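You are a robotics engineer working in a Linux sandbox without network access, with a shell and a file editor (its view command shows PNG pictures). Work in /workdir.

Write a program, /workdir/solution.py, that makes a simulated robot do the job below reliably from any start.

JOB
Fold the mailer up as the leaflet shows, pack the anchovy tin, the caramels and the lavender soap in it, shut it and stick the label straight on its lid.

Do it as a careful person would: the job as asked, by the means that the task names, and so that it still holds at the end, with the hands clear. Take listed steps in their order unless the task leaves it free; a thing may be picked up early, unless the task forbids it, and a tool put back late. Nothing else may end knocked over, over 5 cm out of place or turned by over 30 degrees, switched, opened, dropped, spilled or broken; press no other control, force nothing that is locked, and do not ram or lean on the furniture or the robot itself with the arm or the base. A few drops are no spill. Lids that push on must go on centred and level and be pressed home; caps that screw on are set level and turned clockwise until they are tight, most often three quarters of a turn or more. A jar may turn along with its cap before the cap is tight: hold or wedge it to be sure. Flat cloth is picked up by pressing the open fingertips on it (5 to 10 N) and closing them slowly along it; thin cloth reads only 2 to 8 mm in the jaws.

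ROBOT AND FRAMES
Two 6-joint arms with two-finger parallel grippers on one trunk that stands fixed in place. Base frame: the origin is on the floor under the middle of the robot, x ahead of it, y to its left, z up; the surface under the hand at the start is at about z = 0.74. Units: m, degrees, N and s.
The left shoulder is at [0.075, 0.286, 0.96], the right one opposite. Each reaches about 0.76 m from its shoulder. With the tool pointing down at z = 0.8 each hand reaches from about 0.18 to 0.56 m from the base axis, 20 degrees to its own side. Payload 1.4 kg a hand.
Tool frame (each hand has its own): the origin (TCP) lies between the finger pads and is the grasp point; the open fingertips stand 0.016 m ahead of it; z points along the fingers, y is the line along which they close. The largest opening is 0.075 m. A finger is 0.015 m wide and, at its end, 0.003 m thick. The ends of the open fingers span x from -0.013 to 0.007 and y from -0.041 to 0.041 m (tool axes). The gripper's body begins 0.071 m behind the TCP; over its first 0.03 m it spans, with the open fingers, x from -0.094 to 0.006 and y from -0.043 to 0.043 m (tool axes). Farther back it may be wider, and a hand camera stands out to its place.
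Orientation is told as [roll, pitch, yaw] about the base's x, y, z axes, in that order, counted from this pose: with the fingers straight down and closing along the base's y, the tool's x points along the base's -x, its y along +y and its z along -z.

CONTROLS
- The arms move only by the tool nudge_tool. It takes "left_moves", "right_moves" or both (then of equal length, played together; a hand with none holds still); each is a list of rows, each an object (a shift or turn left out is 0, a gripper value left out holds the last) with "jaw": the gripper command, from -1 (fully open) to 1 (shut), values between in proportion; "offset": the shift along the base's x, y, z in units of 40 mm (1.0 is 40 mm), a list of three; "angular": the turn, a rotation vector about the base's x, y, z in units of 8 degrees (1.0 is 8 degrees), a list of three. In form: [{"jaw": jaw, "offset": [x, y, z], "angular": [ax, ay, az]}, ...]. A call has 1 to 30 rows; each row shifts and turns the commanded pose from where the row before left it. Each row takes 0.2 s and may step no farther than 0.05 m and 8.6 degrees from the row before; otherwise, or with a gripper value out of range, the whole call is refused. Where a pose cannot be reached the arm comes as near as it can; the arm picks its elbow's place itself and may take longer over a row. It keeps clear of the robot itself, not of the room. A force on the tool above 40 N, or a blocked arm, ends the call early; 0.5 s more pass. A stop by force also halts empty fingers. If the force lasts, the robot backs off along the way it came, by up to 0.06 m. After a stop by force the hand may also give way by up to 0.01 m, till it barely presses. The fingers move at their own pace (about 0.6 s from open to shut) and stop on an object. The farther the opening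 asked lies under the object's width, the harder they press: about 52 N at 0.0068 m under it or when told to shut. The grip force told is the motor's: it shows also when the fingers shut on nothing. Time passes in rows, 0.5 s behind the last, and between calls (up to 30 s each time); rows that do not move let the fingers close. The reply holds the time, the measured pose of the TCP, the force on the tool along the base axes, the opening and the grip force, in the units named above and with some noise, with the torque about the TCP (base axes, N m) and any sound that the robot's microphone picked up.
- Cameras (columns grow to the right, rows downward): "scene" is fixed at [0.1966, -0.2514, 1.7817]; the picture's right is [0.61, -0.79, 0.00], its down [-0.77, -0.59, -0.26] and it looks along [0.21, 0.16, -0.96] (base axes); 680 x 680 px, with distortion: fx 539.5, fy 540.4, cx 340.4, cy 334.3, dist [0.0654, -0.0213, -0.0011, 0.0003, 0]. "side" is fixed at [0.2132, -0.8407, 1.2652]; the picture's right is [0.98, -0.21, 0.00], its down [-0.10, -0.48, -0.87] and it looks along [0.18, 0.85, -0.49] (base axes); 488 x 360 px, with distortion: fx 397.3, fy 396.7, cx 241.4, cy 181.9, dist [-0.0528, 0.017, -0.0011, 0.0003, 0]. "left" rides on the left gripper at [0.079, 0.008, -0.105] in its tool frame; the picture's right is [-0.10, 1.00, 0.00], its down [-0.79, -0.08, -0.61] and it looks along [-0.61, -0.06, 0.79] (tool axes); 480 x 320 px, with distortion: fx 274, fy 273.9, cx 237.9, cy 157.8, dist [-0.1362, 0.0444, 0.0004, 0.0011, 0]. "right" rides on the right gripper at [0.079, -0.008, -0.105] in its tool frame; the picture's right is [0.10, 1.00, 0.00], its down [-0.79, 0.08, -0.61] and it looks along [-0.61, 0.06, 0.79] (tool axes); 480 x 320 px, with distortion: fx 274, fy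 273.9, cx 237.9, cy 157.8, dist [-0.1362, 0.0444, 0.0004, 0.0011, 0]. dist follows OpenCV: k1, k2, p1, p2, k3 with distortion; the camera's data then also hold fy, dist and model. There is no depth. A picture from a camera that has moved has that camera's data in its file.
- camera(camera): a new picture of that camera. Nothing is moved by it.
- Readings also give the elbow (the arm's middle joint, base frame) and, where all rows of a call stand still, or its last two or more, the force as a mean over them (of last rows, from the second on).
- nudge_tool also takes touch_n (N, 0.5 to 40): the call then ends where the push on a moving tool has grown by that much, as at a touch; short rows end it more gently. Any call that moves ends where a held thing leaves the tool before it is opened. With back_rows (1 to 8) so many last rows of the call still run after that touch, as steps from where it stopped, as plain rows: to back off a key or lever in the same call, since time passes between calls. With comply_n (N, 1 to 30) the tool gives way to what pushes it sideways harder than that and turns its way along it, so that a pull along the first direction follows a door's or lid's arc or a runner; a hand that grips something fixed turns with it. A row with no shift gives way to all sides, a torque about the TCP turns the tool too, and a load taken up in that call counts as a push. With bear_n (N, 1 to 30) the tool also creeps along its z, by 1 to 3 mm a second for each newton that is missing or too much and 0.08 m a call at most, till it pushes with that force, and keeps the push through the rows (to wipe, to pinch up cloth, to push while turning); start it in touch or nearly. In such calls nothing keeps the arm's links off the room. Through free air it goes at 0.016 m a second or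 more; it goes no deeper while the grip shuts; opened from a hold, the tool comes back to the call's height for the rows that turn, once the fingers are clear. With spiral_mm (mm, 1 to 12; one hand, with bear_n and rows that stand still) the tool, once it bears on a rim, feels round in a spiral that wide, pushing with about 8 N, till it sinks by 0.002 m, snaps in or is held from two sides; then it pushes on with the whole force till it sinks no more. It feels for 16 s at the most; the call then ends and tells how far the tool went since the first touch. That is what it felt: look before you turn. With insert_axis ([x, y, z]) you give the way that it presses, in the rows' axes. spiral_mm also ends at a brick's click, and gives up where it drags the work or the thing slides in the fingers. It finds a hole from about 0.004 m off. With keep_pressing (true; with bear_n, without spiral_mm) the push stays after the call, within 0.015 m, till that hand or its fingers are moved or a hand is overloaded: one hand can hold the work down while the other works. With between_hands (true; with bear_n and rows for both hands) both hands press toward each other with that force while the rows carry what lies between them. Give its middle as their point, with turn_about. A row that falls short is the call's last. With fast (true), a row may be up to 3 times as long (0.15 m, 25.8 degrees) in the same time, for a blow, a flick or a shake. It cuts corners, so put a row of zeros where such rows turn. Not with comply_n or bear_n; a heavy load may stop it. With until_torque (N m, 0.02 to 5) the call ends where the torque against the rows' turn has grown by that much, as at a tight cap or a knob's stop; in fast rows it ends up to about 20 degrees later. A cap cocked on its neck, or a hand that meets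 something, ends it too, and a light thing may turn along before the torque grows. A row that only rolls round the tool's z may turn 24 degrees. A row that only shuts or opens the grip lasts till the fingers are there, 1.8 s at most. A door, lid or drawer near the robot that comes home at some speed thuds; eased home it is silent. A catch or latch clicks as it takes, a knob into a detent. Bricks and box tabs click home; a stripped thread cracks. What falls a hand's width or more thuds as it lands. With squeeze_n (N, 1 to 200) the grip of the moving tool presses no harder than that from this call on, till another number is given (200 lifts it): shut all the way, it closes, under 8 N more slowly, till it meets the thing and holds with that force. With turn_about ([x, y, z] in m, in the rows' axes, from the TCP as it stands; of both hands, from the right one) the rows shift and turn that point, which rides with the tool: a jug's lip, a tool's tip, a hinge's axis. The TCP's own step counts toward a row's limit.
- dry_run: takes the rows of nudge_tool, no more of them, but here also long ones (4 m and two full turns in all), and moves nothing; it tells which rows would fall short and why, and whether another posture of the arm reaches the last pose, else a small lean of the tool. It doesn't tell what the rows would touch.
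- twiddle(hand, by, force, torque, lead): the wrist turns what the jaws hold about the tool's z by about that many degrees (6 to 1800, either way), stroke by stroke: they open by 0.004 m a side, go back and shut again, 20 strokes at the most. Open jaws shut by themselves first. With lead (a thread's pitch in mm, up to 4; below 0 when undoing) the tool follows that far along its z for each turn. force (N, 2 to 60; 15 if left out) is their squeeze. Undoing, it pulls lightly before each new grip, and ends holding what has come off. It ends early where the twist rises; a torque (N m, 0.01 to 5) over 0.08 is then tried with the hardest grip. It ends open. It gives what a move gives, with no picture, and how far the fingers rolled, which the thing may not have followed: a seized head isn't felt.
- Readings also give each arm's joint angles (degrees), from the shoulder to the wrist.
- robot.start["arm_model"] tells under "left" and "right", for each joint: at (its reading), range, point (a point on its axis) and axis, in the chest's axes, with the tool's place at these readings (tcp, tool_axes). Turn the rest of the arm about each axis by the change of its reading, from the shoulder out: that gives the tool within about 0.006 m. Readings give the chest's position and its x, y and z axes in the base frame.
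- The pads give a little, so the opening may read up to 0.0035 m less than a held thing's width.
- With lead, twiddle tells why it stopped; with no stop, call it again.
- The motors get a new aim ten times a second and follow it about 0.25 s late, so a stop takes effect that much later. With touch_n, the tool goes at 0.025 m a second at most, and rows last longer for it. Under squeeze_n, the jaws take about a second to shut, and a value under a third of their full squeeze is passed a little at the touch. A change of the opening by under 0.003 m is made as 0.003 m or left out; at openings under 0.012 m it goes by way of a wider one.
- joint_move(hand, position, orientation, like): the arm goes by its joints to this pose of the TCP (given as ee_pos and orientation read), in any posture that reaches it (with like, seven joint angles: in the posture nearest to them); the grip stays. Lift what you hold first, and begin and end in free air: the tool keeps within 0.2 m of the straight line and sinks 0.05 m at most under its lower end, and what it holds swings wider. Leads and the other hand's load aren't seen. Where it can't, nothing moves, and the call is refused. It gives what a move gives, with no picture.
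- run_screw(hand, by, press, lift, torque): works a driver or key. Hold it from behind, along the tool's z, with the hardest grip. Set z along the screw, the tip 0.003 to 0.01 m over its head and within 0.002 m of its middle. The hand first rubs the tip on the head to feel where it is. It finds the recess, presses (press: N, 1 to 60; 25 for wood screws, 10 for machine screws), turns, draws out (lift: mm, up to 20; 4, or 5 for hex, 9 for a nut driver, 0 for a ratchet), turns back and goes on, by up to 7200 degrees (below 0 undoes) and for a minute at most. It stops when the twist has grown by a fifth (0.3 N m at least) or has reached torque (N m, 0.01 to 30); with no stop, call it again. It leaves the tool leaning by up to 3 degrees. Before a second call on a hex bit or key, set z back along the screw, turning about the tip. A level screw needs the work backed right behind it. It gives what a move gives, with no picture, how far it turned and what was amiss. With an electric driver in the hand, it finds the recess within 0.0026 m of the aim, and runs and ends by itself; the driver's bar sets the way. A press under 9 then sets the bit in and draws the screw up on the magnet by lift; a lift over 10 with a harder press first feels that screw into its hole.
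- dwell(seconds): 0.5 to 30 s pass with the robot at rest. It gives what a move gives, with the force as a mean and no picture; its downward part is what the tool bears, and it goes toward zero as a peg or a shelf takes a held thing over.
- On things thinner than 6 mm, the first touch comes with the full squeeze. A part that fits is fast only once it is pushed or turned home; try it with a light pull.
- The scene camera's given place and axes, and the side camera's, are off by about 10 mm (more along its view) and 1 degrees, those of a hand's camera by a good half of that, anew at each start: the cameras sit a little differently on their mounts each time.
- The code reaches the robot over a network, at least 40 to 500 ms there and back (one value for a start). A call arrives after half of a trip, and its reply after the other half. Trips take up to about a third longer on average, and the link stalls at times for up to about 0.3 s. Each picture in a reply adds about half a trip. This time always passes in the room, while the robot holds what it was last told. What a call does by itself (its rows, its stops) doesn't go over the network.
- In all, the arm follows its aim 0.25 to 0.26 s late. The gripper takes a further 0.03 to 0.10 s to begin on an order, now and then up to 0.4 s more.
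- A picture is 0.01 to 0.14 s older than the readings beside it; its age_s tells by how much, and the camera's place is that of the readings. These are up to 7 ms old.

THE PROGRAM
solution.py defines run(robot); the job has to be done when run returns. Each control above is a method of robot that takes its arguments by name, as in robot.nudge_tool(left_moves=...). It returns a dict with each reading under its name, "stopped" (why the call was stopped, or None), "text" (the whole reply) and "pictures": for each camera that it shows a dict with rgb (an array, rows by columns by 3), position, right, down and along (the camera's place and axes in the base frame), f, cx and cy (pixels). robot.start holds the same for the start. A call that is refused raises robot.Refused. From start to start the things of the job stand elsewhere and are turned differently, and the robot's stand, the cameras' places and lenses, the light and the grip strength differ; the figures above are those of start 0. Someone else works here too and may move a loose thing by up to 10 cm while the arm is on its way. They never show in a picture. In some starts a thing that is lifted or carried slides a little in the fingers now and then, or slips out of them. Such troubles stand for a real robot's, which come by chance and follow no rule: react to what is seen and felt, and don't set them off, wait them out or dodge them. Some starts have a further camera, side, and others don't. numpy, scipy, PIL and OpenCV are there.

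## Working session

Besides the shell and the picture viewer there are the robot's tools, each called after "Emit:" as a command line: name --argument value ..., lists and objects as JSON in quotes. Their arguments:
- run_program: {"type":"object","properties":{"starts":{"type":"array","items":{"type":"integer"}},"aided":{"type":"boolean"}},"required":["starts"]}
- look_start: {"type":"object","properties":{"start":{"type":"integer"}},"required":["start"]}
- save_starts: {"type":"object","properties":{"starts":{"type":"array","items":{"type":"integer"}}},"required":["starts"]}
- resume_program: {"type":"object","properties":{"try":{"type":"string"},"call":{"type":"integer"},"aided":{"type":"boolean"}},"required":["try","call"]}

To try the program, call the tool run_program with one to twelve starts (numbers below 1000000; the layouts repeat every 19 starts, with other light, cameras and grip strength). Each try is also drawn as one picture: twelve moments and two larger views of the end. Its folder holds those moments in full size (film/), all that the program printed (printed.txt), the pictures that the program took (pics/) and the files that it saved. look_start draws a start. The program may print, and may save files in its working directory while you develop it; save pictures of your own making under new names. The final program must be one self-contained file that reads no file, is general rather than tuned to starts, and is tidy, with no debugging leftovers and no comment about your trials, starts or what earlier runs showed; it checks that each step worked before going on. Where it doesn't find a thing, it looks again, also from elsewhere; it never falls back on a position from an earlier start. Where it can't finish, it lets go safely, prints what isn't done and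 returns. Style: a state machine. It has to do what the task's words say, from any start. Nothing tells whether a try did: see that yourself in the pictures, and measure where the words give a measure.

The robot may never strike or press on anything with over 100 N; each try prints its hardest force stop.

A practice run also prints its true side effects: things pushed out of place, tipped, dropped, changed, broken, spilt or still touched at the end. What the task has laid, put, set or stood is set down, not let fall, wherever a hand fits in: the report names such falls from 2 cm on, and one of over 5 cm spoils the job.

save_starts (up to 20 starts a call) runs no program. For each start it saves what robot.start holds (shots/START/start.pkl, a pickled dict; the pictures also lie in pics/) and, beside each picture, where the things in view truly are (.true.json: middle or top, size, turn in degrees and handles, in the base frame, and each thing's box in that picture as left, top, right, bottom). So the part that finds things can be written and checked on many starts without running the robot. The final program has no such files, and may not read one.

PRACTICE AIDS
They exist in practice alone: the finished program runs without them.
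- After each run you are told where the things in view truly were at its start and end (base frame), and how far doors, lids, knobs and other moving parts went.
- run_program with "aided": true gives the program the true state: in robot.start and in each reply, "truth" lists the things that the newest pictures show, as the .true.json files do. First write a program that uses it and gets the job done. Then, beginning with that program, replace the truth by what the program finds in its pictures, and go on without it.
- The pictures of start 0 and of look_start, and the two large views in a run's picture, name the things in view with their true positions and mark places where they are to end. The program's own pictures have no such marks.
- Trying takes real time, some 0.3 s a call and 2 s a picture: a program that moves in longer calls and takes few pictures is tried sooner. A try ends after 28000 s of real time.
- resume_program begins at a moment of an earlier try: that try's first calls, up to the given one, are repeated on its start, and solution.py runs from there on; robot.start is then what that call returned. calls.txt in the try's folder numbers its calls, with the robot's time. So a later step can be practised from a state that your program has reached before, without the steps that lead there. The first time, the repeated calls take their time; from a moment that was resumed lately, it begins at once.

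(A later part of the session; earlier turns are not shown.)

```bash
cd /workdir; sed -n 1,235p src/e_fold.py
```

```text
# ---------------------------------------------------------------- folding

def pad(R, facing, opening=0.075):
    """The inner corner of that fingertip whose pad faces the given way."""
    return SPINE - np.array([0, opening / 2, 0]) * np.sign(R[:, 1] @ facing)


def behind_edge(T, edge, R, tip, depth):
    """The tool pose in which a finger lies against an edge of the panel T and reaches behind it."""
    along = R[:, 2] - max(0.0, R[:, 2] @ T[:3, 2]) * T[:3, 2]
    return tip_at(place(T, edge) + depth * unit(along), R, tip)


FLANK = np.array([-0.016, 0, 0.004])  # a point on the fingers' slanting edge
PALM = np.array([0.005, 0, -0.071])  # the edge of the gripper's body, between the fingers


class Folder(Worker):
    """The moves that fold the mailer up. The hand that is named works; the other holds."""

    def __init__(self, hands):
        super().__init__(hands)
        self.locked, self.folds, self.holder = set(), {}, None

    def hold(self, hand, x, y, R, force=20.0, height=0.1, raised=0.0):
        """Press the mailer down with the shut fingers, at a spot that may be raised by so much till then."""
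        self.approach(hand, tip_at([x, y, 0.015 + raised], R), height, SHUT)
        self.holder = hand
        self.go(hand, tip_at([x, y, CARD], R), step=0.005, push=-3 * UP)
        self.press(hand, -force * UP)

    @staticmethod
    def on_side(hand, x, twist, lean=43):
        """The pose in which the shut fingers lie on top of a finished side."""
        return tip_at([x, SIDE[hand] * 0.092, 0.067], rz(-SIDE[hand] * twist) @ sided(hand, 90, 0, -lean), FLANK)

    def hold_side(self, hand, twist=8.0, x=-0.004):
        """Hold the mailer down by a side: on the flat strip, or on the top once it is rolled."""
        if hand not in self.locked:
            return self.hold(hand, -0.008, SIDE[hand] * 0.142, sided(hand, 30, 4, -33), 22)
        self.approach(hand, shifted(self.on_side(hand, x, twist), 0.013 * UP), 0.10, SHUT)
        self.hands[hand].contact, self.holder = FLANK, hand
        self.go(hand, self.on_side(hand, x, twist), step=0.004, push=-2 * UP)
        self.press(hand, -20 * UP, 10)

    def let_go(self, hand, height=0.1):
        """Ease the push, lift the fingers off, and draw them back along their length if their tips were pressing."""
        arm = self.hands[hand]
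        self.press(hand, -2 * UP, 4)
        if arm.contact is FLANK:
            self.hands.go(hand, shifted(arm.goal, 0.03 * UP), step=0.008)
            arm.contact = TIP
            return
        here = arm.pose
        back = -here[:3, 2] / max(0.5, -here[2, 2])
        self.hands.go(hand, shifted(here, 0.012 * UP), step=0.006)
        self.hands.go(hand, shifted(here, 0.012 * UP + (height - 0.012) * back))

    def reach_edge(self, hand, edge, inward, R, force):
        """Set an open finger on the table beside a flat panel and push its pad against the cut edge.

        Gives the height at which the fingertip reads there.
        """
        arm = self.hands[hand]
        arm.contact = tip = pad(R, inward)
        for down in (3.0, 4.5, 6.0):
            self.go(hand, tip_at(edge - 0.011 * inward + 0.008 * UP, R, tip), step=0.008, rest=1, free=True)
            self.go(hand, tip_at(edge - 0.008 * inward, R, tip), step=0.003, push=-3 * UP, rest=1)
            ground = np.clip(place(arm.pose, tip)[2] - TABLE, -0.004, 0.005)
            self.trace("down", hand, tip)
            self.go(hand, tip_at(edge + ground * UP, R, tip), step=0.002, push=(2 + down / 2) * inward - down * UP)
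            self.press(hand, force * inward - down * UP)
            self.trace("edge", hand, tip)
            if place(arm.pose, tip)[2] - TABLE < ground + 0.0006:
                break
            self.press(hand, -1.0 * UP)
        self.press(hand, force * inward + 0.5 * UP)
        return ground

    def swing(self, hand, crease, goal, station, force=0.0, most=10.0, step=6.0, gain=150.0, rows=3):
        """Turn a crease to an angle; station(angle) gives the pose, the way the panel moves and a further push.

        The push that the crease needs is found on the way, from how far the fingertip trails, and is given
        back; None tells that the finger has slipped off the edge against which it pushed.
        """
        arm, start = self.hands[hand], self.angles[crease]
        marks = np.linspace(start, goal, int(abs(goal - start) / step) + 2)
        for last, mark in zip(marks, marks[1:]):
            poses, normals, pushes = zip(*[station(a) for a in np.linspace(last, mark, rows + 1)[1:]])
            self.angles[crease] = mark
            for _ in range(3):
                self.follow({hand: poses}, pushes={hand: [p + force * n for p, n in zip(pushes, normals)]})
                miss = (place(arm.goal, arm.contact) - place(arm.pose, arm.contact)) @ self.box[:3, :3]
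                self.trace(f"swing {mark:.0f} force {force:.1f}", hand, arm.contact)
                if length(pushes[-1]) > 5 and miss @ unit(pushes[-1]) < -0.022:
                    return None
                lag = miss @ normals[-1]
                spent, force = force >= most, np.clip(force + gain * lag, 0.0, most)
                if lag < 0.006 or spent or not gain:
                    break
                poses, normals, pushes = poses[-1:] * 2, normals[-1:] * 2, pushes[-1:] * 2
        return force

    def set_crease(self, hand, crease, station, force, seconds=8.0):
        """Hold a fold till it has set, and ease it back to where it will rest."""
        fold = self.folds[crease] = self.angles[crease]
        self.hands.call("dwell", seconds=seconds)
        self.trace("held", hand, self.hands[hand].contact)
        rest = 0.62 * (fold - 5)
        angles = np.linspace(fold, rest - 4, int((fold - rest) / 6) + 2)[1:]
        poses, normals, _ = zip(*[station(a) for a in angles])
        self.angles[crease] = rest
        self.follow({hand: poses}, pushes={hand: [n * force * max(0.0, (a - rest) / (fold - rest) - 0.3) for a, n in zip(angles, normals)]})

    def pry(self, hand, crease, station, lift, step):
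        """Lift a flat panel by the grip of a pad on its cut edge, so far that it stays a little raised."""
        self.swing(hand, crease, step / 2, station, 0.5, gain=0, rows=7)
        if self.swing(hand, crease, lift, station, 2.0, gain=0, step=2 * step, rows=7) is None:
            station(1.0)
            self.angles[crease] = 1.0
        else:
            self.hands.call("dwell", seconds=3)
            self.swing(hand, crease, 10, station, 0.0, gain=0, step=2 * step, rows=5)

    def leave(self, hand, away, distance=0.04):
        """Move off a panel, and back along the fingers."""
        arm = self.hands[hand]
        off = shifted(arm.goal, self.box[:3, :3] @ away)
        self.hands.go(hand, off, shifted(off, -distance * off[:3, 2]), step=0.015)
        arm.contact = TIP

    # ------------------------------------------------------------ front and back

    def crease_walls(self, hand):
        """Crease the back wall by lifting all that lies before it, and the front wall on the way down."""
        s, helper = SIDE[hand], OTHER[hand]
        edge, ground = np.array([-0.1208, s * 0.036, 0.0]), 0.0

        def lifted(a):
            return inverse(folded({"back": a})["back"])

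        def prying(a):
            T, R = lifted(a), sided(hand, -97, 5, -15)
            return tip_at(place(T, edge) + ground * UP, R, pad(R, AHEAD)), T[:3, 2], 8 * T[:3, 0]

        def resting(a):
            T, R = lifted(a), sided(hand, -92, 24, -24)
            return behind_edge(T, edge, R, pad(R, AHEAD), 0.018), T[:3, 2], T[:3, 0] * np.interp(a, [20, 50], [2.5, 0])

        def on_floor(a):
            return tip_at(place(lifted(a), [0.015, -s * 0.02, CARD + 0.001]), sided(helper, np.interp(a, [10, 35], [-20, -65]), 0, -32))

        bent = self.angles["back"]
        self.approach(hand, shifted(prying(0)[0] if bent < 5 else resting(bent)[0], [-0.012 - 0.0003 * bent, 0, 0.03]), 0.06, OPEN)
        self.hold(helper, 0.092, -s * 0.02, sided(helper, -72, -5, -40), 20, 0.08, 0.0008 * bent * (self.sight.root == "floor"))
        self.sight.root = "back"
        for lift in (38, 42, 44):
            if self.angles["back"] < 5:
                self.angles["back"] = 0.0
                ground = self.reach_edge(hand, edge, AHEAD, prying(0)[0][:3, :3], 8)
                self.pry(hand, "back", prying, lift, 7)
                self.leave(hand, -0.012 * AHEAD, 0.0)
                self.check({("back",): (0, 24)})
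        self.expect(self.angles["back"] >= 5, "the front edge of the blank didn't come up")
        first = self.angles["back"] = max(self.angles["back"] - 1, 7)
        self.go(hand, shifted(resting(first)[0], [-0.02, 0, 0]), step=0.01, rest=1, free=True)
        self.hands[hand].contact = pad(resting(first)[0][:3, :3], AHEAD)
        self.go(hand, resting(first)[0], step=0.004, push=resting(first)[2])
        self.press(helper, -14 * UP)
        force = self.swing(hand, "back", 72, resting, 1.0, most=3, step=8, gain=50, rows=4)
        self.set_crease(hand, "back", resting, force, 6)

        rest = self.angles["back"]
        self.let_go(helper, 0.06)
        self.go(helper, shifted(on_floor(rest), 0.02 * UP), on_floor(rest), step=0.015, rest=1)
        down = np.linspace(rest, 7, 12)
        self.follow({helper: [on_floor(a) for a in down], hand: [resting(a - 1)[0] for a in down]})
        self.trace("tipped", hand, self.hands[hand].contact)
        self.sight.root, self.angles["front"] = "floor", 20.0
        station = self.front_station(hand, 0.036, 3.0, 0.075)
        pose, normal, push = station(20)
        self.follow({helper: line(on_floor(7), on_floor(0), 0.0012), hand: [pose] * 5}, pushes={helper: -22 * UP, hand: push + 2 * normal})
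        self.trace("pressed", hand, self.hands[hand].contact)
        self.swing(hand, "front", 40, station, 2.5, most=8, step=5, gain=150)
        self.press(helper, -15 * UP)
        force = self.swing(hand, "front", 70, station, 2.5, most=5, step=8, gain=100)
        self.set_crease(hand, "front", station, force, 5)
        self.leave(hand, -0.008 * AHEAD, 0.03)
        self.let_go(helper, 0.08)

    @staticmethod
    def front_station(hand, y, along, opening):
        def station(a):
            T = folded({"front": a})["front"]
            R = sided(hand, np.interp(a, [70, 150], [-92, -102]), np.interp(a, [60, 110, 150], [24, 12, 17]), -22)
            edge = [np.interp(a, [110, 150], [-0.1208, -0.114]), SIDE[hand] * y, 0]
            return behind_edge(T, edge, R, pad(R, AHEAD, opening), 0.015), T[:3, 2], T[:3, 0] * np.interp(a, [25, 55], [along, 0])
        return station

    def overfold_front(self, hand, fold):
        """Push the front wall far over, so that it springs back to upright."""
        helper, station = OTHER[hand], self.front_station(hand, 0.06, 1.5, 0.04)
        self.hold(helper, 0.018, SIDE[helper] * 0.083, sided(helper, 90, 5, -40), 18)
        self.approach(hand, shifted(station(self.angles["front"])[0], [-0.012, 0, 0]), 0.09, jaws_at(0.04))
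        self.hands[hand].contact = pad(station(0)[0][:3, :3], AHEAD, 0.04)
        force = self.swing(hand, "front", fold, station, 1.0, most=5, step=10, gain=100)
        self.set_crease(hand, "front", station, force)
        self.leave(hand, -0.012 * AHEAD)
        self.let_go(helper, 0.08)

    def overfold_back(self, hand, fold):
        """Push the back wall over by a wing of the lid, and farther on by the foot of the lid."""
        s, helper = SIDE[hand], OTHER[hand]

        def station(a):
            T = folded({**self.angles, "back": a})["lid"]
            R = sided(hand, 30, np.interp(a, [45, 80], [16, 3]), np.interp(a, [60, 110], [-58, -45]))
            return behind_edge(T, [0.185, s * 0.14, 0], R, SPINE, np.interp(a, [35, 60, 102, 130], [0.016, 0.025, 0.03, 0.08])), T[:3, 2], np.zeros(3)

        if fold < 110:
            self.hold(helper, -0.025, -s * 0.045, sided(helper, -90, 16, -28), 15)
        else:
            self.hold_side(helper)
        self.approach(hand, shifted(station(self.angles["back"] - 6)[0], s * 0.045 * LEFT), 0.05, SHUT)
        self.go(hand, station(self.angles["back"] - 6)[0], step=0.015, rest=1, free=True)
        self.trace("behind", hand, SPINE)
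        self.hands[hand].contact = SPINE
        force = self.swing(hand, "back", fold, station, 0.5, most=5, step=8, gain=80)
        self.set_crease(hand, "back", station, force)
        self.go(hand, tip_at(place(station(self.angles["back"] - 6)[0], TIP) + s * 0.05 * LEFT, sided(hand, 30, 16, -50)))
        self.hands[hand].contact = TIP
        self.let_go(helper, 0.08)
```

```bash
cd /workdir; sed -n 235,440p src/e_fold.py
```

```text
    # ------------------------------------------------------------ ears

    def fold_ear(self, hand, end, fold):
        """Push an ear round low down, where the push hardly moves its wall."""
        s, ear, helper = SIDE[hand], f"{hand} {end} ear", OTHER[hand]
        x, swings = {"front": (-0.075, [(58, 20, -13), (60, 16, -18), (50, 16, -17)]),
                     "back": (0.075, [(40, -12, -30), (52, 12, -31), (62, 20, -29)])}[end]

        def station(a):
            T = folded({**self.angles, ear: a})[ear]
            R = sided(hand, *[np.interp(a, [0, 70, 145], k) for k in zip(*swings)])
            return tip_at(place(T, [x, s * 0.138, -0.005]), R), T[:3, 2], np.zeros(3)

        self.hold_side(helper)
        self.approach(hand, shifted(station(self.angles[ear] - 18)[0], [0, 0.04 * s, 0.02]), 0.05, SHUT)
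        self.go(hand, station(self.angles[ear] - 18)[0], step=0.012, rest=1, free=True)
        force = self.swing(hand, ear, fold, station, 0.7, most=3, step=10, gain=80)
        self.set_crease(hand, ear, station, min(force, 1.2))
        self.leave(hand, -0.012 * station(self.angles[ear])[1], 0.08)
        self.let_go(helper)

    # ------------------------------------------------------------ sides

    def bend_side(self, hand, outer, roll):
        """Take a side strip to be bent so; gives the pose of its inner wall."""
        self.angles.update({hand + " outer": outer, hand + " top": roll / 2, hand + " inner": roll / 2})
        return folded(self.angles)[hand + " inner"]

    def strip_end(self, hand):
        """How high the end of a side strip stands."""
        return place(folded(self.angles)[hand + " inner"], [0, SIDE[hand] * 0.227, 0])[2]

    def pry_side(self, hand):
        """Lift the end of a flat strip by its cut edge, far enough for it to stay a little raised."""
        s, ground = SIDE[hand], 0.0
        edge, inward, R = np.array([-0.014, s * 0.227, 0.0]), -s * LEFT, sided(hand, 4, 21, -5)

        def prying(a):
            end = place(self.bend_side(hand, 1, 2 * a), edge)
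            chord = unit(np.array([edge[0], s * 0.0983, 0]) - end)
            return tip_at(end + ground * UP, R, pad(R, inward)), s * np.cross(chord, AHEAD), chord * np.interp(a, [15, 25], [9, 7])

        self.approach(hand, shifted(prying(0)[0], -0.012 * inward + 0.03 * UP), 0.06, OPEN)
        ground = self.reach_edge(hand, edge, inward, R, 9)
        self.angles[hand + " inner"] = 0.0
        self.pry(hand, hand + " inner", prying, 22, 4.5)
        self.leave(hand, -0.015 * inward, 0.0)
        self.check({(hand + " top", hand + " inner"): (0, 22)})

    def raise_side(self, hand):
        """Get a finger under the raised end of a strip, pinch it, and crease its outer wall."""
        s, arm, helper = SIDE[hand], self.hands[hand], OTHER[hand]
        edge, inward, opening = np.array([-0.005, s * 0.227, 0.0]), -s * LEFT, 0.05

        def under(k):
            T = self.bend_side(hand, outer + k * (18 - outer), roll + k * (24 - roll))
            R = sided(hand, 0, 15, np.interp(k, [0, 1], [-32, -42]))
            depth = min(0.03, (place(T, edge)[2] - 0.003) / -R[2, 2])
            return behind_edge(T, edge, R, pad(R, inward, opening), depth), T[:3, 2], -s * T[:3, 1]

        def pinched(*bends):
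            T = self.bend_side(hand, *bends)
            return tip_at(place(T, [-0.002, s * 0.197, CARD / 2]), T[:3, :3] @ rx(-s * 90) @ aim(0, 20, 0))

        self.hold(helper, 0.025, -s * 0.032, sided(helper, -99, 22, -27), 24)
        for _ in range(3):
            if self.strip_end(hand) < 0.011:
                self.pry_side(hand)
        self.expect(self.strip_end(hand) >= 0.011, f"the end of the {hand} strip didn't come up")
        outer, roll = self.angles[hand + " outer"], self.angles[hand + " top"] + self.angles[hand + " inner"]
        first = under(0)[0]
        if length(place(self.box @ first, TIP) - arm.tip) > 0.07:
            self.approach(hand, shifted(first, -0.025 * inward + 0.02 * UP), 0.06, jaws_at(opening))
        self.go(hand, shifted(first, -0.025 * inward + 0.002 * UP), step=0.01, jaw=jaws_at(opening), rest=1, free=True)
        arm.contact = pad(first[:3, :3], inward, opening)
        self.go(hand, first, step=0.005, push=1.5 * inward)
        self.trace("under", hand, arm.contact)
        for k in (0.33, 0.66, 1.0):
            pose, normal, push = under(k)
            self.go(hand, pose, step=0.006, push=push + 1.2 * normal)
        arm.contact = TIP
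        self.go(hand, pinched(25, 27), step=0.004, jaw=SHUT, squeeze_n=20, rest=4)
        self.trace(f"pinched {arm.opening}", hand)
        for stops in (np.linspace((25, 27), (55, 16), 8), np.linspace((55, 16), (86, 8), 8)):
            self.follow({hand: [pinched(*a) for a in stops[1:]]}, pushes={hand: 1.5 * inward})
        self.hands.call("dwell", seconds=6)
        self.trace("held", hand)
        self.follow({hand: [pinched(*a) for a in np.linspace((86, 8), (50, 16), 8)[1:]]})
        self.hands.grip(hand, jaws_at(0.03), squeeze_n=200)
        self.leave(hand, np.zeros(3), 0.05)
        self.let_go(helper)

    def draw_ears(self, hand, twist):
        """Lay the fingers across the top edges of the ears and draw them to the middle: that pulls their walls upright.

        Walls that lean out put their ears in the way of the sides.
        """
        s, R = SIDE[hand], rz(-SIDE[hand] * twist) @ sided(hand, 90, 0, -46)
        # For each stroke: the push, and its stops as the place ahead and up, the opening and the roll toward the back.
        strokes = [(8, [(-0.046, 0.063, 0.0, 0), (-0.029, 0.059, 0.0, 0)]),
                   (18, [(0.006, 0.065, 0.074, 2), (0.001, 0.058, 0.046, 5), (0.001, 0.057, 0.046, -2)])]

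        def over(x, z, _, roll):
            return tip_at([x, s * 0.101, z], ry(roll) @ R, FLANK)

        self.approach(hand, shifted(over(*strokes[0][1][0]), 0.012 * UP), 0.10, SHUT)
        self.hands[hand].contact, self.holder = FLANK, hand
        for force, stops in strokes[int(self.angles["front"] > 87):]:
            self.go(hand, shifted(over(*stops[0]), 0.012 * UP), step=0.01, jaw=jaws_at(stops[0][2]), rest=2, free=True)
            self.go(hand, over(*stops[0]), step=0.004, push=-2 * UP)
            self.press(hand, -0.7 * force * UP)
            for last, stop in zip(stops, stops[1:]):
                path = np.linspace(last, stop, 11 if last is stops[0] else 3)[1:]
                self.follow({hand: [over(*k) for k in path]}, {hand: jaws_at(path[:, 2])}, {hand: -force * UP}, rest=2)
                self.trace("drawn", hand, FLANK)
            if stops is strokes[0][1]:
                self.go(hand, shifted(over(*stops[-1]), 0.012 * UP), step=0.004)
        self.hands.call("dwell", seconds=25)
        self.angles.update(front=87.0, back=86.0)
        self.let_go(hand)

    def roll_side(self, hand, twist):
        """One open finger turns the inner wall over and down while the other backs the outer wall; then they pinch the side."""
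        s, helper = SIDE[hand], OTHER[hand]
        # For each stop: the place of each fingertip outward and up (mm), the push outward and up (N), their place ahead and their lean.
        stops = [[172, 64, 211, 25, 0, 0, -8, 24], [150, 76, 189, 37, -0.7, 0.3, -8, 24], [122, 85, 161, 46, -1.2, 0.1, -8, 24],
                 [92, 85, 131, 46, -2.2, -1.2, -8, 24], [85, 76, 118, 44, -3, -6, -8, 24], [81, 66, 108, 42, -4, -10, -8, 24],
                 [77, 55, 103, 38, -3, -10, -8, 26], [74, 43, 103, 34, -1, -6, -6, 28], [75, 31, 103, 30, 0, -3, 4, 34]]

        def station(stop):
            lead, trail = np.array([[stop[6], s * stop[0], stop[1]], [stop[6], s * stop[2], stop[3]]]) / 1000
            R = rx(-s * np.degrees(np.arctan2(stop[1] - stop[3], stop[2] - stop[0]))) @ aim(0, stop[7], 0)
            return tip_at((lead + trail) / 2, R), jaws_at(min(0.075, length(lead - trail))), [0, s * stop[4], stop[5]]

        if self.angles[hand + " top"] + self.angles[hand + " inner"] > 70:
            stops[1:7] = [[150, 82, 183, 46, 0, 0, -8, 24], [112, 82, 141, 50, -0.3, 0, -8, 24], [92, 80, 115, 54, -1, 0, -8, 24],
                          [83, 78, 103, 56, -1.5, -0.5, -8, 24], [81, 68, 102, 50, -1, -3, -8, 24], [78, 58, 102, 44, -1, -6, -8, 26]]
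        if helper not in self.locked:
            self.draw_ears(helper, twist)
        self.hold_side(helper, twist)
        first = station(stops[0])[0]
        self.approach(hand, shifted(first, [0, s * 0.035, 0.02]), 0.05, OPEN)
        self.go(hand, first, rest=1, free=True)
        self.hands.heard = ""
        for last, stop in zip(stops, stops[1:]):
            poses, jaws, pushes = zip(*[station(k) for k in np.linspace(last, stop, 5)[1:]])
            self.follow({hand: poses}, {hand: jaws}, {hand: pushes}, squeeze_n=200)
            self.trace(f"rolled {stop[:4]} {self.hands[hand].opening}", hand)
            self.expect(length(place(self.hands[hand].goal, TIP) - self.hands[hand].tip) < 0.02, f"the {hand} strip has caught on something")
        self.bend_side(hand, 90, 180)
        for squeeze in (10, 15):
            if hand not in self.locked:
                self.lock_side(hand, squeeze)
        self.hands.grip(hand, jaws_at(0.03), squeeze_n=200)
        self.go(hand, *[station(stops[k])[0] for k in (-3, 3, 2)], step=0.012, jaw=jaws_at(0.04))
        self.let_go(helper)
        if hand not in self.locked:
            self.angles.update({hand + " outer": 52.0, hand + " top": 34.0, hand + " inner": 70.0})

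    def lock_side(self, hand, squeeze):
        """Tilt the hand that pinches a side till its palm presses on the top, and the tabs click into their slots.

        A firm pinch brings the tabs over the slots, a light one keeps them there, and the open jaws let them slide home.
        """
        s, arm, helper = SIDE[hand], self.hands[hand], OTHER[hand]
        inward, hold = -s * LEFT, self.hands[helper].push

        def over(z, roll):
            return tip_at([-0.028, s * 0.094, z], rx(s * roll) @ aim(0, 48, 0), PALM)

        self.go(hand, shifted(over(0.081, 0), 0.01 * inward), step=0.004, jaw=jaws_at(0.038), push=-UP, squeeze_n=200)
        arm.contact = PALM
        self.go(hand, shifted(over(0.073, 0), 0.01 * inward), step=0.002, push=-20 * UP, rest=15)
        self.trace(f"pressed 10 {arm.opening} {arm.force}", hand, PALM)
        self.go(hand, shifted(over(0.079, 0), 0.01 * inward), step=0.002, push=-UP)
        self.go(hand, over(0.081, 0), step=0.002, jaw=SHUT, squeeze_n=30, rest=6)
        self.trace(f"pinched {arm.opening}", hand, PALM)
        self.hands.grip(hand, jaws_at(0.016), squeeze_n=200)
        self.go(hand, over(0.080, 4), step=0.002, jaw=SHUT, squeeze_n=squeeze, rest=7)
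        self.trace(f"pinched {arm.opening}", hand, PALM)
        try:
            for force in (10, 17, 24):
                self.go(hand, over(0.075, 5), step=0.002, push=force * (0.1 * inward - UP), rest=3)
                self.trace(f"pressed {force} {arm.opening} {arm.force}", hand, PALM)
                if "click" in self.hands.heard:
                    break
            self.go(hand, over(0.074, 9), step=0.002, push=14 * (0.15 * inward - UP), rest=1)
            for force in (14, 20, 26, 31, 35):
                self.go(hand, over(0.073, 9), step=0.002, push=force * (0.1 * inward - UP), rest=4, jaw=jaws_at(0.016), squeeze_n=200)
                self.trace(f"pressed {force} {arm.opening} {arm.force}", hand, PALM)
                if "click" in self.hands.heard and force > 22:
                    break
        except Overload:
            self.hands.press(helper, hold)
        if "click" in self.hands.heard:
            self.lock(hand)
        self.press(hand, -2 * UP, 6)
        arm.contact = TIP

    def lock(self, side):
        """A side that is locked holds its ears and the front and back walls square."""
        self.locked.add(side)
        self.square |= {"front", "back"} | {f"{side} {part}" for part in ("outer", "top", "inner", "front ear", "back ear")}
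        self.angles.update(dict.fromkeys(self.square, 90.0))
```

```bash
cd /workdir; grep -h -E "would meet|short" runs/099_*/trace.txt | cut -c1-220 | sed 's/\[[0-9]*\]//' | sort | uniq -c | sort -rn | head -20; grep -n -E "==|!!|station|to \[|rooms" runs/099_start23/trace.txt | cut -c1-230 | head -50
```

```text
      2     >> right hand out of reach, approached as far as the arm can: row 1 (row 1: the arm would meet the other arm; short by 0.006 m and 1.0 degrees)
      2     >> left hand out of reach, approached as far as the arm can: row 1 (row 1: the arm can't take that pose from this posture; short by 0.0 m and 3.0 degrees)
      1     >> right hand out of reach, approached as far as the arm can: row 9 (row 9: the arm would meet the other arm; short by 0.01 m and 1.0 degrees)
      1     >> right hand out of reach, approached as far as the arm can: row 1 (row 1: the arm would meet the other arm; short by 0.008 m and 3.0 degrees)
58:  [74] rooms [-62.4 -50.4]
59:  [74] station for 1 steps
60:  [74] to [345. 210.] 36 in 22
178:  [260] rooms [   7.1 -685.1]
179:  [260] == crease the front and back walls ('right',)
211:  !! stopped in row 7 (right hand): the arm was blocked (hand on something outside); the commanded pose is now the measured one ['swing', 'follow', 'follow', 'send', 'play']
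232:  [319] rooms [   5.1 -691.8]
233:  [319] station for 1 steps
234:  [319] == crease the front and back walls ('right',)
272:  !! stopped in row 3 (right hand): the arm was blocked (hand on something outside); the commanded pose is now the measured one ['swing', 'follow', 'follow', 'send', 'play']
293:  [388] rooms [   6.6 -707.8]
294:  [388] station for 1 steps
295:  [388] == crease the front and back walls ('right',)
335:  [446] rooms [   7.7 -722.5]
336:  [446] station for 1 steps
337:  [446] == crease the front and back walls ('right',)
361:  !! stopped in row 3 (right hand): the arm was blocked (hand on something outside); the commanded pose is now the measured one ['swing', 'follow', 'follow', 'send', 'play']
382:  [498] rooms [   7.3 -736.2]
383:  [498] station for 1 steps
384:  [498] == crease the front and back walls ('right',)
408:  !! stopped in row 3 (right hand): the arm was blocked (hand on something outside); the commanded pose is now the measured one ['swing', 'follow', 'follow', 'send', 'play']
```

```bash
cd /workdir; sed -n 179,231p runs/099_start23/trace.txt | cut -c1-200; sed -n 252,272p runs/099_start23/trace.txt | cut -c1-200; sed -n 312,334p runs/099_start23/trace.txt | cut -c1-200
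```

```text
  [260] == crease the front and back walls ('right',)
  [261] room r 17
  [265] locate mailer 347 0.98
  [265] SEE mailer  343 208 y35.4 err -12 -1 -0.6 0.6s
  [266] room l 35
  [270] locate mailer 245 1.00
  [270] SEE mailer  343 208 y35.3 err -12 -1 -0.7 0.2s
  [274] down r [-132.5  -35.1   -0.1] miss [ 3.7 -0.9  0.1] felt [ 0.7 -0.  -3.6]
  [276] edge r [-115.8  -37.1    0.1] miss [-5.   1.1 -0.2] felt [ 7.6  0.2 -2.7]
   [278] STOPPED stopped in row 7 (right hand): the arm was blocked (hand on something outside); the commanded pose is now the measured one
  [279] swing 4 force 0.5 r [-114.9  -37.7    6.8] miss [-5.6  1.7  4.1] felt [7.6 0.4 1.1]
   [280] STOPPED stopped in row 7 (right hand): the arm was blocked (hand on something outside); the commanded pose is now the measured one
  [281] swing 15 force 2.0 r [-64.6 -33.9  51.9] miss [-50.4  -2.1  -5.4] felt [1.9 0.1 2.4]
  [285] locate mailer 262 1.00
  [285] SEE mailer  343 207 y35.5 err -12 -1 -0.5 0.2s
  [285] scan back 0 0 -1
  [285] locate mailer 263 0.99
  [285] SEE mailer  343 207 y35.5 err -12 -1 -0.5 0.2s
  [287] down r [-129.8  -40.2   -0.2] miss [1.  4.2 0.2] felt [ 0.   0.7 -3.4]
  [289] edge r [-115.6  -41.8    0.1] miss [-5.2  5.8 -0.3] felt [ 7.5  0.9 -2.8]
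   [291] STOPPED stopped in row 7 (right hand): the arm was blocked (hand on something outside); the commanded pose is now the measured one
  [292] swing 4 force 0.5 r [-115.5  -41.6    6.2] miss [-5.1  5.6  4.6] felt [7.5 0.9 1.4]
   [293] STOPPED stopped in row 7 (right hand): the arm was blocked (hand on something outside); the commanded pose is now the measured one
  [294] swing 16 force 2.0 r [-76.6 -34.3  54.8] miss [-37.3  -1.7  -4.3] felt [ 3.3 -0.1  1.6]
  [298] locate mailer 266 0.98
  [298] SEE mailer  344 207 y35.7 err -12 -1 -0.3 0.2s
  [298] scan back 0 0 1
  [298] locate mailer 266 0.98
  [298] SEE mailer  344 206 y35.7 err -12 -2 -0.3 0.2s
  [300] down r [-128.6  -40.8   -0.2] miss [-0.2  4.8  0.2] felt [-0.1  0.8 -3.4]
  [302] edge r [-116.   -42.4    0.3] miss [-4.8  6.4 -0.5] felt [ 7.7  1.1 -3.2]
   [304] STOPPED stopped in row 7 (right hand): the arm was blocked (hand on something outside); the commanded pose is now the measured one
  !! stopped in row 7 (right hand): the arm was blocked (hand on something outside); the commanded pose is now the measured one ['swing', 'follow', 'follow', 'send', 'play']
While working: stopped in row 7 (right hand): the arm was blocked (hand on something outside); the commanded pose is now the measured one
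  [311] room r 109
  [314] room l 55
  [319] locate mailer 588 0.98
  [319] SEE mailer  344 206 y35.8 err -12 -2 -0.2 0.7s
  [319] scan back -0 0 -1
  [319] scan front 0 0 0
  [319] locate mailer 588 0.98
  [319] SEE mailer  343 206 y35.8 err -13 -2 -0.2 0.7s
  [319] locate feeder 46 1.00
  [319] SEE feeder  373 -262 y6.0 err -16 2 -1.0 0.2s
  [319] locate anchovy tin 58 0.67
  [319] search anchovy tin 0.65
  [319] locate anchovy tin 59 0.63
  [319] SEE anchovy tin  271 581 y150.1 err -11 -3 0.1 0.7s
  [319] locate caramels 82 0.91
  [319] SEE caramels  493 619 y9.0 err -11 -3 0.0 0.2s
  [319] locate lavender soap 24 1.00
  [319] SEE lavender soap  255 -289 y42.1 err -16 4 0.1 0.1s
--- snapshot at call 319
  [346] SEE mailer  344 206 y36.2 err -15 -3 0.2 0.3s
  [350] swing 24 force 1.0 r [-91.2 -27.7  60.9] miss [-7.4 -1.1 -2.2] felt [ 0.8 -0.5  1.1]
  [351] swing 32 force 0.7 r [-76.7 -27.8  85.3] miss [-10.3  -1.1  -4.5] felt [ 0.5 -0.  -0. ]
  [352] swing 40 force 0.3 r [-69.5 -28.   98.4] miss [-2.8 -0.8  2.7] felt [-0.7 -0.6  1.4]
  [353] swing 48 force 0.3 r [-56.4 -28.6 114.3] miss [ 1.3 -0.3  5. ] felt [-0.5 -0.5  1.6]
  [354] swing 56 force 0.5 r [-38.9 -29.2 129.1] miss [3.4 0.3 5.7] felt [ 0.  -0.3  1.6]
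  [355] swing 56 force 0.8 r [-38.4 -29.1 129.6] miss [2.9 0.3 5.3] felt [ 0.6 -0.1  1.5]
  [356] swing 64 force 1.1 r [-12.7 -29.3 145.3] miss [-1.2  0.4  2.1] felt [ 0.1 -0.3  1.3]
  [357] swing 72 force 1.1 r [  6.4 -29.6 153.2] miss [0.8 0.8 3.1] felt [-0.5 -0.6  1.8]
  [358] held r [  6.4 -29.6 153.6] miss [0.8 0.8 2.7] felt [ 0.1 -0.4  1.3]
  [364] tipped r [-116.   -30.4    1.6] miss [3.1 1.5 2.2] felt [ 0.5  0.2 -0. ]
  [365] pressed r [-114.6  -32.4    6.2] miss [3.  1.9 2.4] felt [4.  0.3 1. ]
  [366] swing 24 force 2.5 r [-115.1  -33.2    7.2] miss [5.  2.6 5.5] felt [ 3.7 -0.   2.4]
  [367] swing 24 force 3.6 r [-115.   -33.4    7.7] miss [4.9 2.8 4.9] felt [4.4 0.2 3. ]
  [368] swing 24 force 4.5 r [-114.8  -33.5    8.1] miss [4.7 2.9 4.5] felt [4.9 0.2 3.7]
  [369] swing 28 force 5.4 r [-114.9  -33.5    8.6] miss [6.6 3.  7.9] felt [ 4.2 -0.3  6. ]
  [370] swing 28 force 6.9 r [-114.8  -33.9    9.9] miss [6.5 3.3 6.7] felt [5.8 0.2 6.2]
  [371] swing 28 force 8.0 r [-114.6  -33.9   10.3] miss [6.3 3.3 6.3] felt [6.4 0.2 7. ]
  [372] swing 32 force 8.0 r [-114.7  -33.4   12.1] miss [8.5 2.9 8.2] felt [6.4 0.  7.2]
   [373] STOPPED stopped in row 3 (right hand): the arm was blocked (hand on something outside); the commanded pose is now the measured one
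  !! stopped in row 3 (right hand): the arm was blocked (hand on something outside); the commanded pose is now the measured one ['swing', 'follow', 'follow', 'send', 'play']
  [419] swing 28 force 3.3 r [-113.   -34.5    9.8] miss [4.7 3.9 6.8] felt [3.6 0.2 3.2]
  [420] swing 28 force 4.5 r [-113.   -34.6   10.7] miss [4.7 4.1 5.9] felt [4.7 0.4 3.7]
  [421] swing 28 force 5.6 r [-113.   -34.8   11. ] miss [4.7 4.3 5.5] felt [5.5 0.6 4.3]
  [422] swing 32 force 6.7 r [-113.   -34.7   13.2] miss [6.8 4.1 7.1] felt [6.  0.5 5.3]
  [423] swing 32 force 8.0 r [-87.5 -25.8  35.5] miss [-18.7  -4.7 -15.2] felt [6.1 0.5 2.9]
  [424] swing 36 force 4.6 r [-82.  -22.7  42.4] miss [-21.9  -7.8 -18.5] felt [ 3.8  0.1 -0.3]
  [425] swing 40 force 0.4 r [-88.6 -25.8  39.1] miss [-12.7  -4.7 -11.7] felt [ 1.1  0.1 -2.8]
  [427] swing 48 force 2.5 r [-74.  -24.2  52.1] miss [-21.8  -6.3 -18.7] felt [ 1.7  0.2 -1.7]
  [428] swing 55 force 0.0 r [-85.4 -28.5  41.6] miss [-4.2 -2.1 -3. ] felt [ 0.1  0.1 -0.7]
  [429] swing 62 force 0.0 r [-78.6 -27.4  46.5] miss [-4.4 -3.1 -3.7] felt [-0.5 -0.3 -0.3]
  [430] swing 70 force 0.0 r [-71.3 -28.1  49.8] miss [-5.4 -2.4 -3.9] felt [-0.2 -0.  -0.6]
  [431] held r [-72.6 -28.7  49.2] miss [-4.  -1.8 -3.3] felt [ 0.2  0.1 -0.7]
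  [438] room l 56
  [441] room r 110
  [446] locate mailer 587 0.71
  [446] search mailer 0.89
  [446] locate mailer 587 0.71
  [446] SEE mailer  347 206 y36.5 err -13 -3 -0.5 F=39(0) 2.9s
  [446] scan back 32 32 0
  [446] scan front 39 0 241
  [446] locate mailer 589 0.97
  [446] SEE mailer  347 207 y36.5 err -13 -2 -0.5 F=0(0) 0.5s
--- snapshot at call 446
```

```bash
cd /workdir; ls runs/099_start23/pics | grep -E "scene|side" | sed -n '1,200p' | tr '\n' ' ' | cut -c1-1500; cat dev/blk2.py; cat dev/lg.py; grep -n "cl_\|STOP" runs/099_start23/calls.txt | head -3; sed -n '278p;373p' runs/099_start23/calls.txt | cut -c1-200
```

```text
000_scene.json 000_scene.png 000_side.json 000_side.png 011_scene.json 011_scene.png 012_side.json 012_side.png 067_scene.json 067_scene.png 068_side.json 068_side.png 077_scene.json 077_scene.png 078_side.json 078_side.png 086_scene.json 086_scene.png 087_side.json 087_side.png 090_scene.json 090_scene.png 091_side.json 091_side.png 098_scene.json 098_scene.png 112_scene.json 112_scene.png 113_side.json 113_side.png 119_scene.json 119_scene.png 120_side.json 120_side.png 126_scene.json 126_scene.png 139_scene.json 139_scene.png 140_side.json 140_side.png 151_scene.json 151_scene.png 159_scene.json 159_scene.png 160_side.json 160_side.png 163_scene.json 163_scene.png 164_side.json 164_side.png 167_scene.json 167_scene.png 168_side.json 168_side.png 177_scene.json 177_scene.png 183_scene.json 183_scene.png 184_side.json 184_side.png 189_scene.json 189_scene.png 190_side.json 190_side.png 193_scene.json 193_scene.png 194_side.json 194_side.png 203_scene.json 203_scene.png 209_scene.json 209_scene.png 210_side.json 210_side.png 213_scene.json 213_scene.png 214_side.json 214_side.png 223_scene.json 223_scene.png 231_scene.json 231_scene.png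 232_side.json 232_side.png 235_scene.json 235_scene.png 236_side.json 236_side.png 239_scene.json 239_scene.png 240_side.json 240_side.png 249_scene.json 249_scene.png 257_scene.json 257_scene.png 258_side.json 258_side.png 263_scene.json 263_scene.png 264_side.json 264_side.png 267_scene.json 267_scene.png 268_side.json 268_side.png 271_scene
"""lead against force, for calls that ended with a long lead"""
from lg import *
from scipy.spatial.transform import Rotation as Ro
def pose(r,h): return frame(r[h+'_ee_pos'],Ro.from_euler('xyz',r[h+'_orientation'],degrees=True).as_matrix()@DOWN)
rows=[]
for run in sorted(glob.glob('/workdir/runs/'+sys.argv[1]+'*')):
    L=stream(run+'/log.pkl');st=stream(run+'/looks.pkl');st=st[0][1] if st[0][0]=='start' else st[0][0]
    C={h:pose(st,h) for h in HANDS};prev=st
    for l in L:
        r=l['r']
        if l['name']=='joint_move': C[l['kw']['hand']]=frame(l['kw']['position'],Ro.from_euler('xyz',l['kw']['orientation'],degrees=True).as_matrix()@DOWN)
        if l['name']!='nudge_tool': continue
        stop=r['stopped'];m=re.search(r'row (\d+)',stop or '')
        for h in HANDS:
            rs=l['kw'].get(h+'_moves',[]);C0=C[h]
            for x in rs[:int(m[1]) if m else 99]: C[h]=moved(C[h],np.r_[np.array(x['offset'])*.04,np.radians(np.array(x['angular'])*8)])
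            blocked=bool(stop and 'blocked' in stop and h in stop)
            if rs and (blocked or not stop):
                P=pose(prev if blocked else r,h);g=gap(C[h],P);F=np.array((prev if blocked else r)[h+'_ft_force'])
                rows.append((blocked,length(g[:3])*1e3,length(F),length(gap(C[h],C0)[:3])*1e3,length(gap(pose(r,h),pose(prev,h))[:3])*1e3,len(rs),length(gap(C0,pose(prev,h))[:3])*1e3,run[18:],l['n']))
        if stop: C={h:pose(r,h) for h in HANDS}
        prev=r
print('lead force cmdmove handmove rows leadbefore')
for b in sorted(rows,key=lambda b:b[1]):
    if b[0] or b[1]>80 and b[2]<19: print('B' if b[0] else ' ','%.0f %.0f %.0f %.0f %d %.0f'%b[1:7],*b[7:],end=' |')
import pickle,sys,glob,numpy as np
sys.path.insert(0,'/workdir/dev')
from rig2 import *
def LOG(run): return stream(glob.glob(f'/workdir/runs/{run}*')[0]+'/log.pkl')
def tr(l,names): 
    T={NAMES[t['name']]:t['now'] for t in l['r'].get('truth',[]) if t['name'] in NAMES}
    return ' '.join(f"{AB[c]}={T[c]:.0f}" for c in T if AB[c] in names)
if __name__=='__main__':
    L=LOG(sys.argv[1]);a,b=map(int,sys.argv[2:4]);h=sys.argv[4];names=sys.argv[5].split(',')
    for l in L:
        r=l['r']
        if a<=l['n']<=b and l['name']!='camera':
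            m=[t for t in r.get('truth',[]) if t['name']=='mailer']
            print(l['n'],l['name'][:5],np.array(r[h+'_ee_pos'])*1e3,'op %.1f g%.0f'%(r[h+'_opening']*1e3,r[h+'_grip_force']),'F',np.array(r[h+'_ft_force']).round(),tr(l,names),m and (np.array(m[0]['centre'])*1e3).round(),[x[:90] for x in r['text'].split('\n') if x.startswith(('heard','stopped')) or 'short' in x] or '')
278 407.4 s nudge_tool
373 575.7 s nudge_tool
```

```bash
cd /workdir/dev; python blk2.py 099 | cut -c1-220 | head -40; grep -h -B3 -A8 "  pressed [rl] " ../runs/099_start{19,20,21}/trace.txt | grep -E "tipped|pressed [rl] |swing" | cut -c1-120 | head -40
```

```text
lead force cmdmove handmove rows leadbefore
B 62 16 25 3 7 54 start23 304 |B 71 15 25 4 7 62 start23 291 |B 74 9 4 4 3 70 start23 483 |B 74 9 4 3 3 70 start23 535 |B 75 9 4 4 3 71 start23 373 |  80 10 40 36 7 77 start19 189 |  80 9 31 3 7 64 start25 94 |  81 12 3 
```

```bash
cd /workdir; for s in 19 20 21 25 27; do echo $s $(grep -m1 -B1 "== crease" runs/099_start$s/trace.txt | head -1) $(grep -m1 -A4 "== crease" runs/099_start$s/trace.txt | grep -E "SEE|==" | cut -c1-70); grep -m1 -A9 " tipped " runs/099_start$s/trace.txt | cut -c1-110; done; ls runs/099_start23/pics | grep -E "^(3[4-9][0-9]|4[0-9][0-9])_(scene|side).png" | tr '\n' ' '; ls runs/099_start23/film
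```

```text
19 [169] rooms [11.9 22. ] [169] == crease the front and back walls ('left',) [174] SEE mailer 379 79 y0.1 err -20 0 1.1 0.2s
  [217] tipped l [-114.7   29.5    2.7] miss [ 1.8 -0.6  1.2] felt [ 0.7 -0.5 -0.7]
  [218] pressed l [-110.9   30.1    6.4] miss [-0.7  0.4  2.2] felt [2.8 0.3 2.7]
  [219] swing 24 force 2.5 l [-110.    30.5    9.6] miss [-0.   0.1  3. ] felt [1.9 1.3 5.9]
  [220] swing 28 force 2.9 l [-109.4   30.3   12.9] miss [1.1 0.2 3.6] felt [ 0.8  2.5 10.1]
  [221] swing 32 force 3.5 l [-107.9   30.4   16.1] miss [1.7 0.1 4.2] felt [ 0.7  2.7 10.8]
  [222] swing 36 force 4.1 l [-106.2   30.5   20.4] miss [2.3 0.1 3.5] felt [1.9 2.  9. ]
  [223] swing 40 force 4.8 l [-104.7   30.6   23.5] miss [ 3.4 -0.1  3.9] felt [2.6 1.7 8.1]
  [225] swing 48 force 2.5 l [-101.8   32.1   28. ] miss [ 5.9 -1.5  5.4] felt [1.1 1.6 6.7]
  [226] swing 48 force 3.3 l [-100.8   32.1   29.1] miss [ 5.  -1.5  4.2] felt [1.9 1.4 7. ]
  [227] swing 48 force 4.0 l [-99.5  32.   31.1] miss [ 3.7 -1.5  2.3] felt [3.1 0.7 5.3]
20 [173] rooms [ 7.9 -577.8] [173] == crease the front and back walls ('right',) [178] SEE mailer 339 178 y34.8 err -11 0 -0.2 0.2s
  [220] tipped r [-116.3  -28.6    1.8] miss [ 3.5 -0.3  2.1] felt [ 0.2 -0.1  0.3]
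  [221] pressed r [-112.3  -31.8    7.2] miss [0.7 1.2 1.3] felt [4.  0.4 0.4]
  [222] swing 24 force 2.5 r [-111.9  -31.7    7.6] miss [1.8 1.1 5. ] felt [ 2.8 -0.3  3.2]
  [223] swing 28 force 3.3 r [-111.9  -31.1    9.4] miss [3.6 0.6 7.1] felt [ 2.9 -0.5  4.5]
  [224] swing 28 force 4.5 r [-111.6  -31.2   10.7] miss [3.3 0.7 5.8] felt [ 3.9 -0.3  4.9]
  [225] swing 28 force 5.5 r [-111.1  -31.3   11.2] miss [2.8 0.7 5.3] felt [ 4.5 -0.2  5.5]
  [226] swing 32 force 6.4 r [-110.1  -30.9   14.2] miss [3.9 0.4 6.1] felt [ 5.  -0.3  6.3]
  [227] swing 32 force 7.5 r [-109.5  -30.8   15.9] miss [3.3 0.2 4.4] felt [ 5.9 -0.1  6.3]
  [228] swing 36 force 8.0 r [-107.4  -30.6   20.1] miss [3.5 0.  3.9] felt [ 6.1 -0.2  6.6]
  [229] swing 40 force 8.0 r [-106.   -30.9   23.4] miss [4.7 0.3 4.1] felt [ 6.  -0.3  6.4]
21 [146] rooms [21.7 22. ] [146] == crease the front and back walls ('left',) [151] SEE mailer 377 51 y0.6 err -20 6 0.6 0.2s
  [206] tipped l [-117.4   34.3    1.9] miss [ 4.5 -5.4  2. ] felt [ 1.2 -1.2 -2. ]
  [207] pressed l [-115.    36.7    4.6] miss [ 3.4 -6.2  3.9] felt [2.1 0.9 4.8]
  [208] swing 24 force 2.5 l [-114.9   36.1    8.2] miss [ 4.9 -5.6  4.5] felt [3.2 0.5 3.3]
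  [209] swing 24 force 3.4 l [-114.6   36.2    8.5] miss [ 4.5 -5.7  4.1] felt [3.6 0.3 3.9]
  [210] swing 28 force 4.2 l [-113.8   36.1   10.7] miss [ 5.6 -5.6  5.9] felt [3.  1.3 6.3]
  [211] swing 28 force 5.4 l [-113.    35.8   12.8] miss [ 4.7 -5.2  3.8] felt [4.5 0.3 4.6]
  [212] swing 32 force 6.2 l [-111.5   35.9   16.7] miss [ 5.3 -5.3  3.6] felt [ 5.4 -0.2  3.6]
  [213] swing 36 force 7.1 l [-110.2   35.9   20. ] miss [ 6.4 -5.4  3.9] felt [5.7 0.2 4.7]
  [214] swing 36 force 8.0 l [-109.8   36.1   20.9] miss [ 5.9 -5.6  3.1] felt [ 6.7 -0.3  4.4]
  [215] swing 40 force 8.0 l [-108.3   36.    23.9] miss [ 7.  -5.4  3.5] felt [6.4 0.2 5. ]
25 [76] rooms [ 22. -357.5] [76] == crease the front and back walls ('right',) [81] SEE mailer 440 101 y11.6 err 2 2 -0.4 0.2s
  [124] tipped r [-115.4  -32.7    1.4] miss [2.6 3.8 2.5] felt [0.1 0.4 0.3]
  [125] pressed r [-112.8  -34.7    5.3] miss [1.2 4.1 3.3] felt [3.1 0.2 2.4]
  [126] swing 24 force 2.5 r [-112.4  -34.4    6.8] miss [2.3 3.8 5.8] felt [3.2 0.  3.1]
  [127] swing 24 force 3.4 r [-112.2  -34.3    7.1] miss [2.1 3.7 5.6] felt [3.6 0.  3.8]
  [128] swing 28 force 4.3 r [-112.2  -33.8    9.4] miss [4.  3.3 7.2] felt [ 3.9 -0.2  4.6]
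  [129] swing 28 force 5.6 r [-112.   -33.7    9.9] miss [3.7 3.2 6.7] felt [ 4.6 -0.1  5.4]
  [130] swing 28 force 6.7 r [-111.3  -33.7   11.6] miss [3.  3.2 5. ] felt [5.4 0.2 5.6]
  [131] swing 32 force 7.6 r [-110.2  -33.7   15.4] miss [4.  3.1 4.9] felt [6.  0.1 6.2]
  [132] swing 32 force 8.0 r [-109.8  -33.6   16.2] miss [3.6 3.1 4.1] felt [6.4 0.2 6.3]
  [133] swing 36 force 8.0 r [-108.5  -33.7   19.8] miss [4.6 3.2 4.1] felt [6.6 0.3 5.6]
27 [119] rooms [20.1 20.9] [119] == crease the front and back walls ('left',) [124] SEE mailer 386 10 y-0.1 err -16 -1 -0.1 0.2s
  [167] tipped l [-110.    27.6    4.5] miss [-2.8  1.3 -0.6] felt [-1.1  0.8  2.5]
  [168] pressed l [-105.4   30.8    6.7] miss [-6.2 -0.2  1.9] felt [-0.4  2.   7.9]
  [169] swing 24 force 2.5 l [-104.4   30.5    9.6] miss [-5.7  0.1  3. ] felt [0.1 1.9 6.7]
  [170] swing 28 force 2.6 l [-102.8   30.2   13.3] miss [-5.5  0.3  3.2] felt [0.5 1.5 5.4]
  [171] swing 32 force 2.6 l [-100.6   30.6   17.1] miss [-5.6 -0.   3.2] felt [0.  1.6 6.1]
  [172] swing 36 force 2.6 l [-98.7  30.2  20.1] miss [-5.2  0.4  3.8] felt [-0.7  2.1  6.4]
  [173] swing 40 force 2.6 l [-99.1  31.   24.7] miss [-2.1 -0.5  2.7] felt [0.4 1.5 4.9]
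  [175] swing 48 force 2.5 l [-97.6  31.3  28. ] miss [ 1.8 -0.8  5.4] felt [1.2 1.  3.6]
  [176] swing 55 force 3.0 l [-91.6  31.3  33.9] miss [ 1.9 -0.8  4.6] felt [0.7 1.6 5.8]
  [177] swing 62 force 3.4 l [-83.9  31.2  39.4] miss [ 0.9 -0.7  3.5] felt [1.7 1.1 4.3]
344_scene.png 349_scene.png 366_scene.png 367_side.png 409_scene.png 410_side.png 415_scene.png 420_scene.png 469_scene.png 470_side.png 475_scene.png 480_scene.png 00_0s.png
01_75s.png
02_149s.png
03_246s.png
04_333s.png
05_372s.png
06_463s.png
07_527s.png
08_663s.png
09_809s.png
10_844s.png
11_912s.png
```

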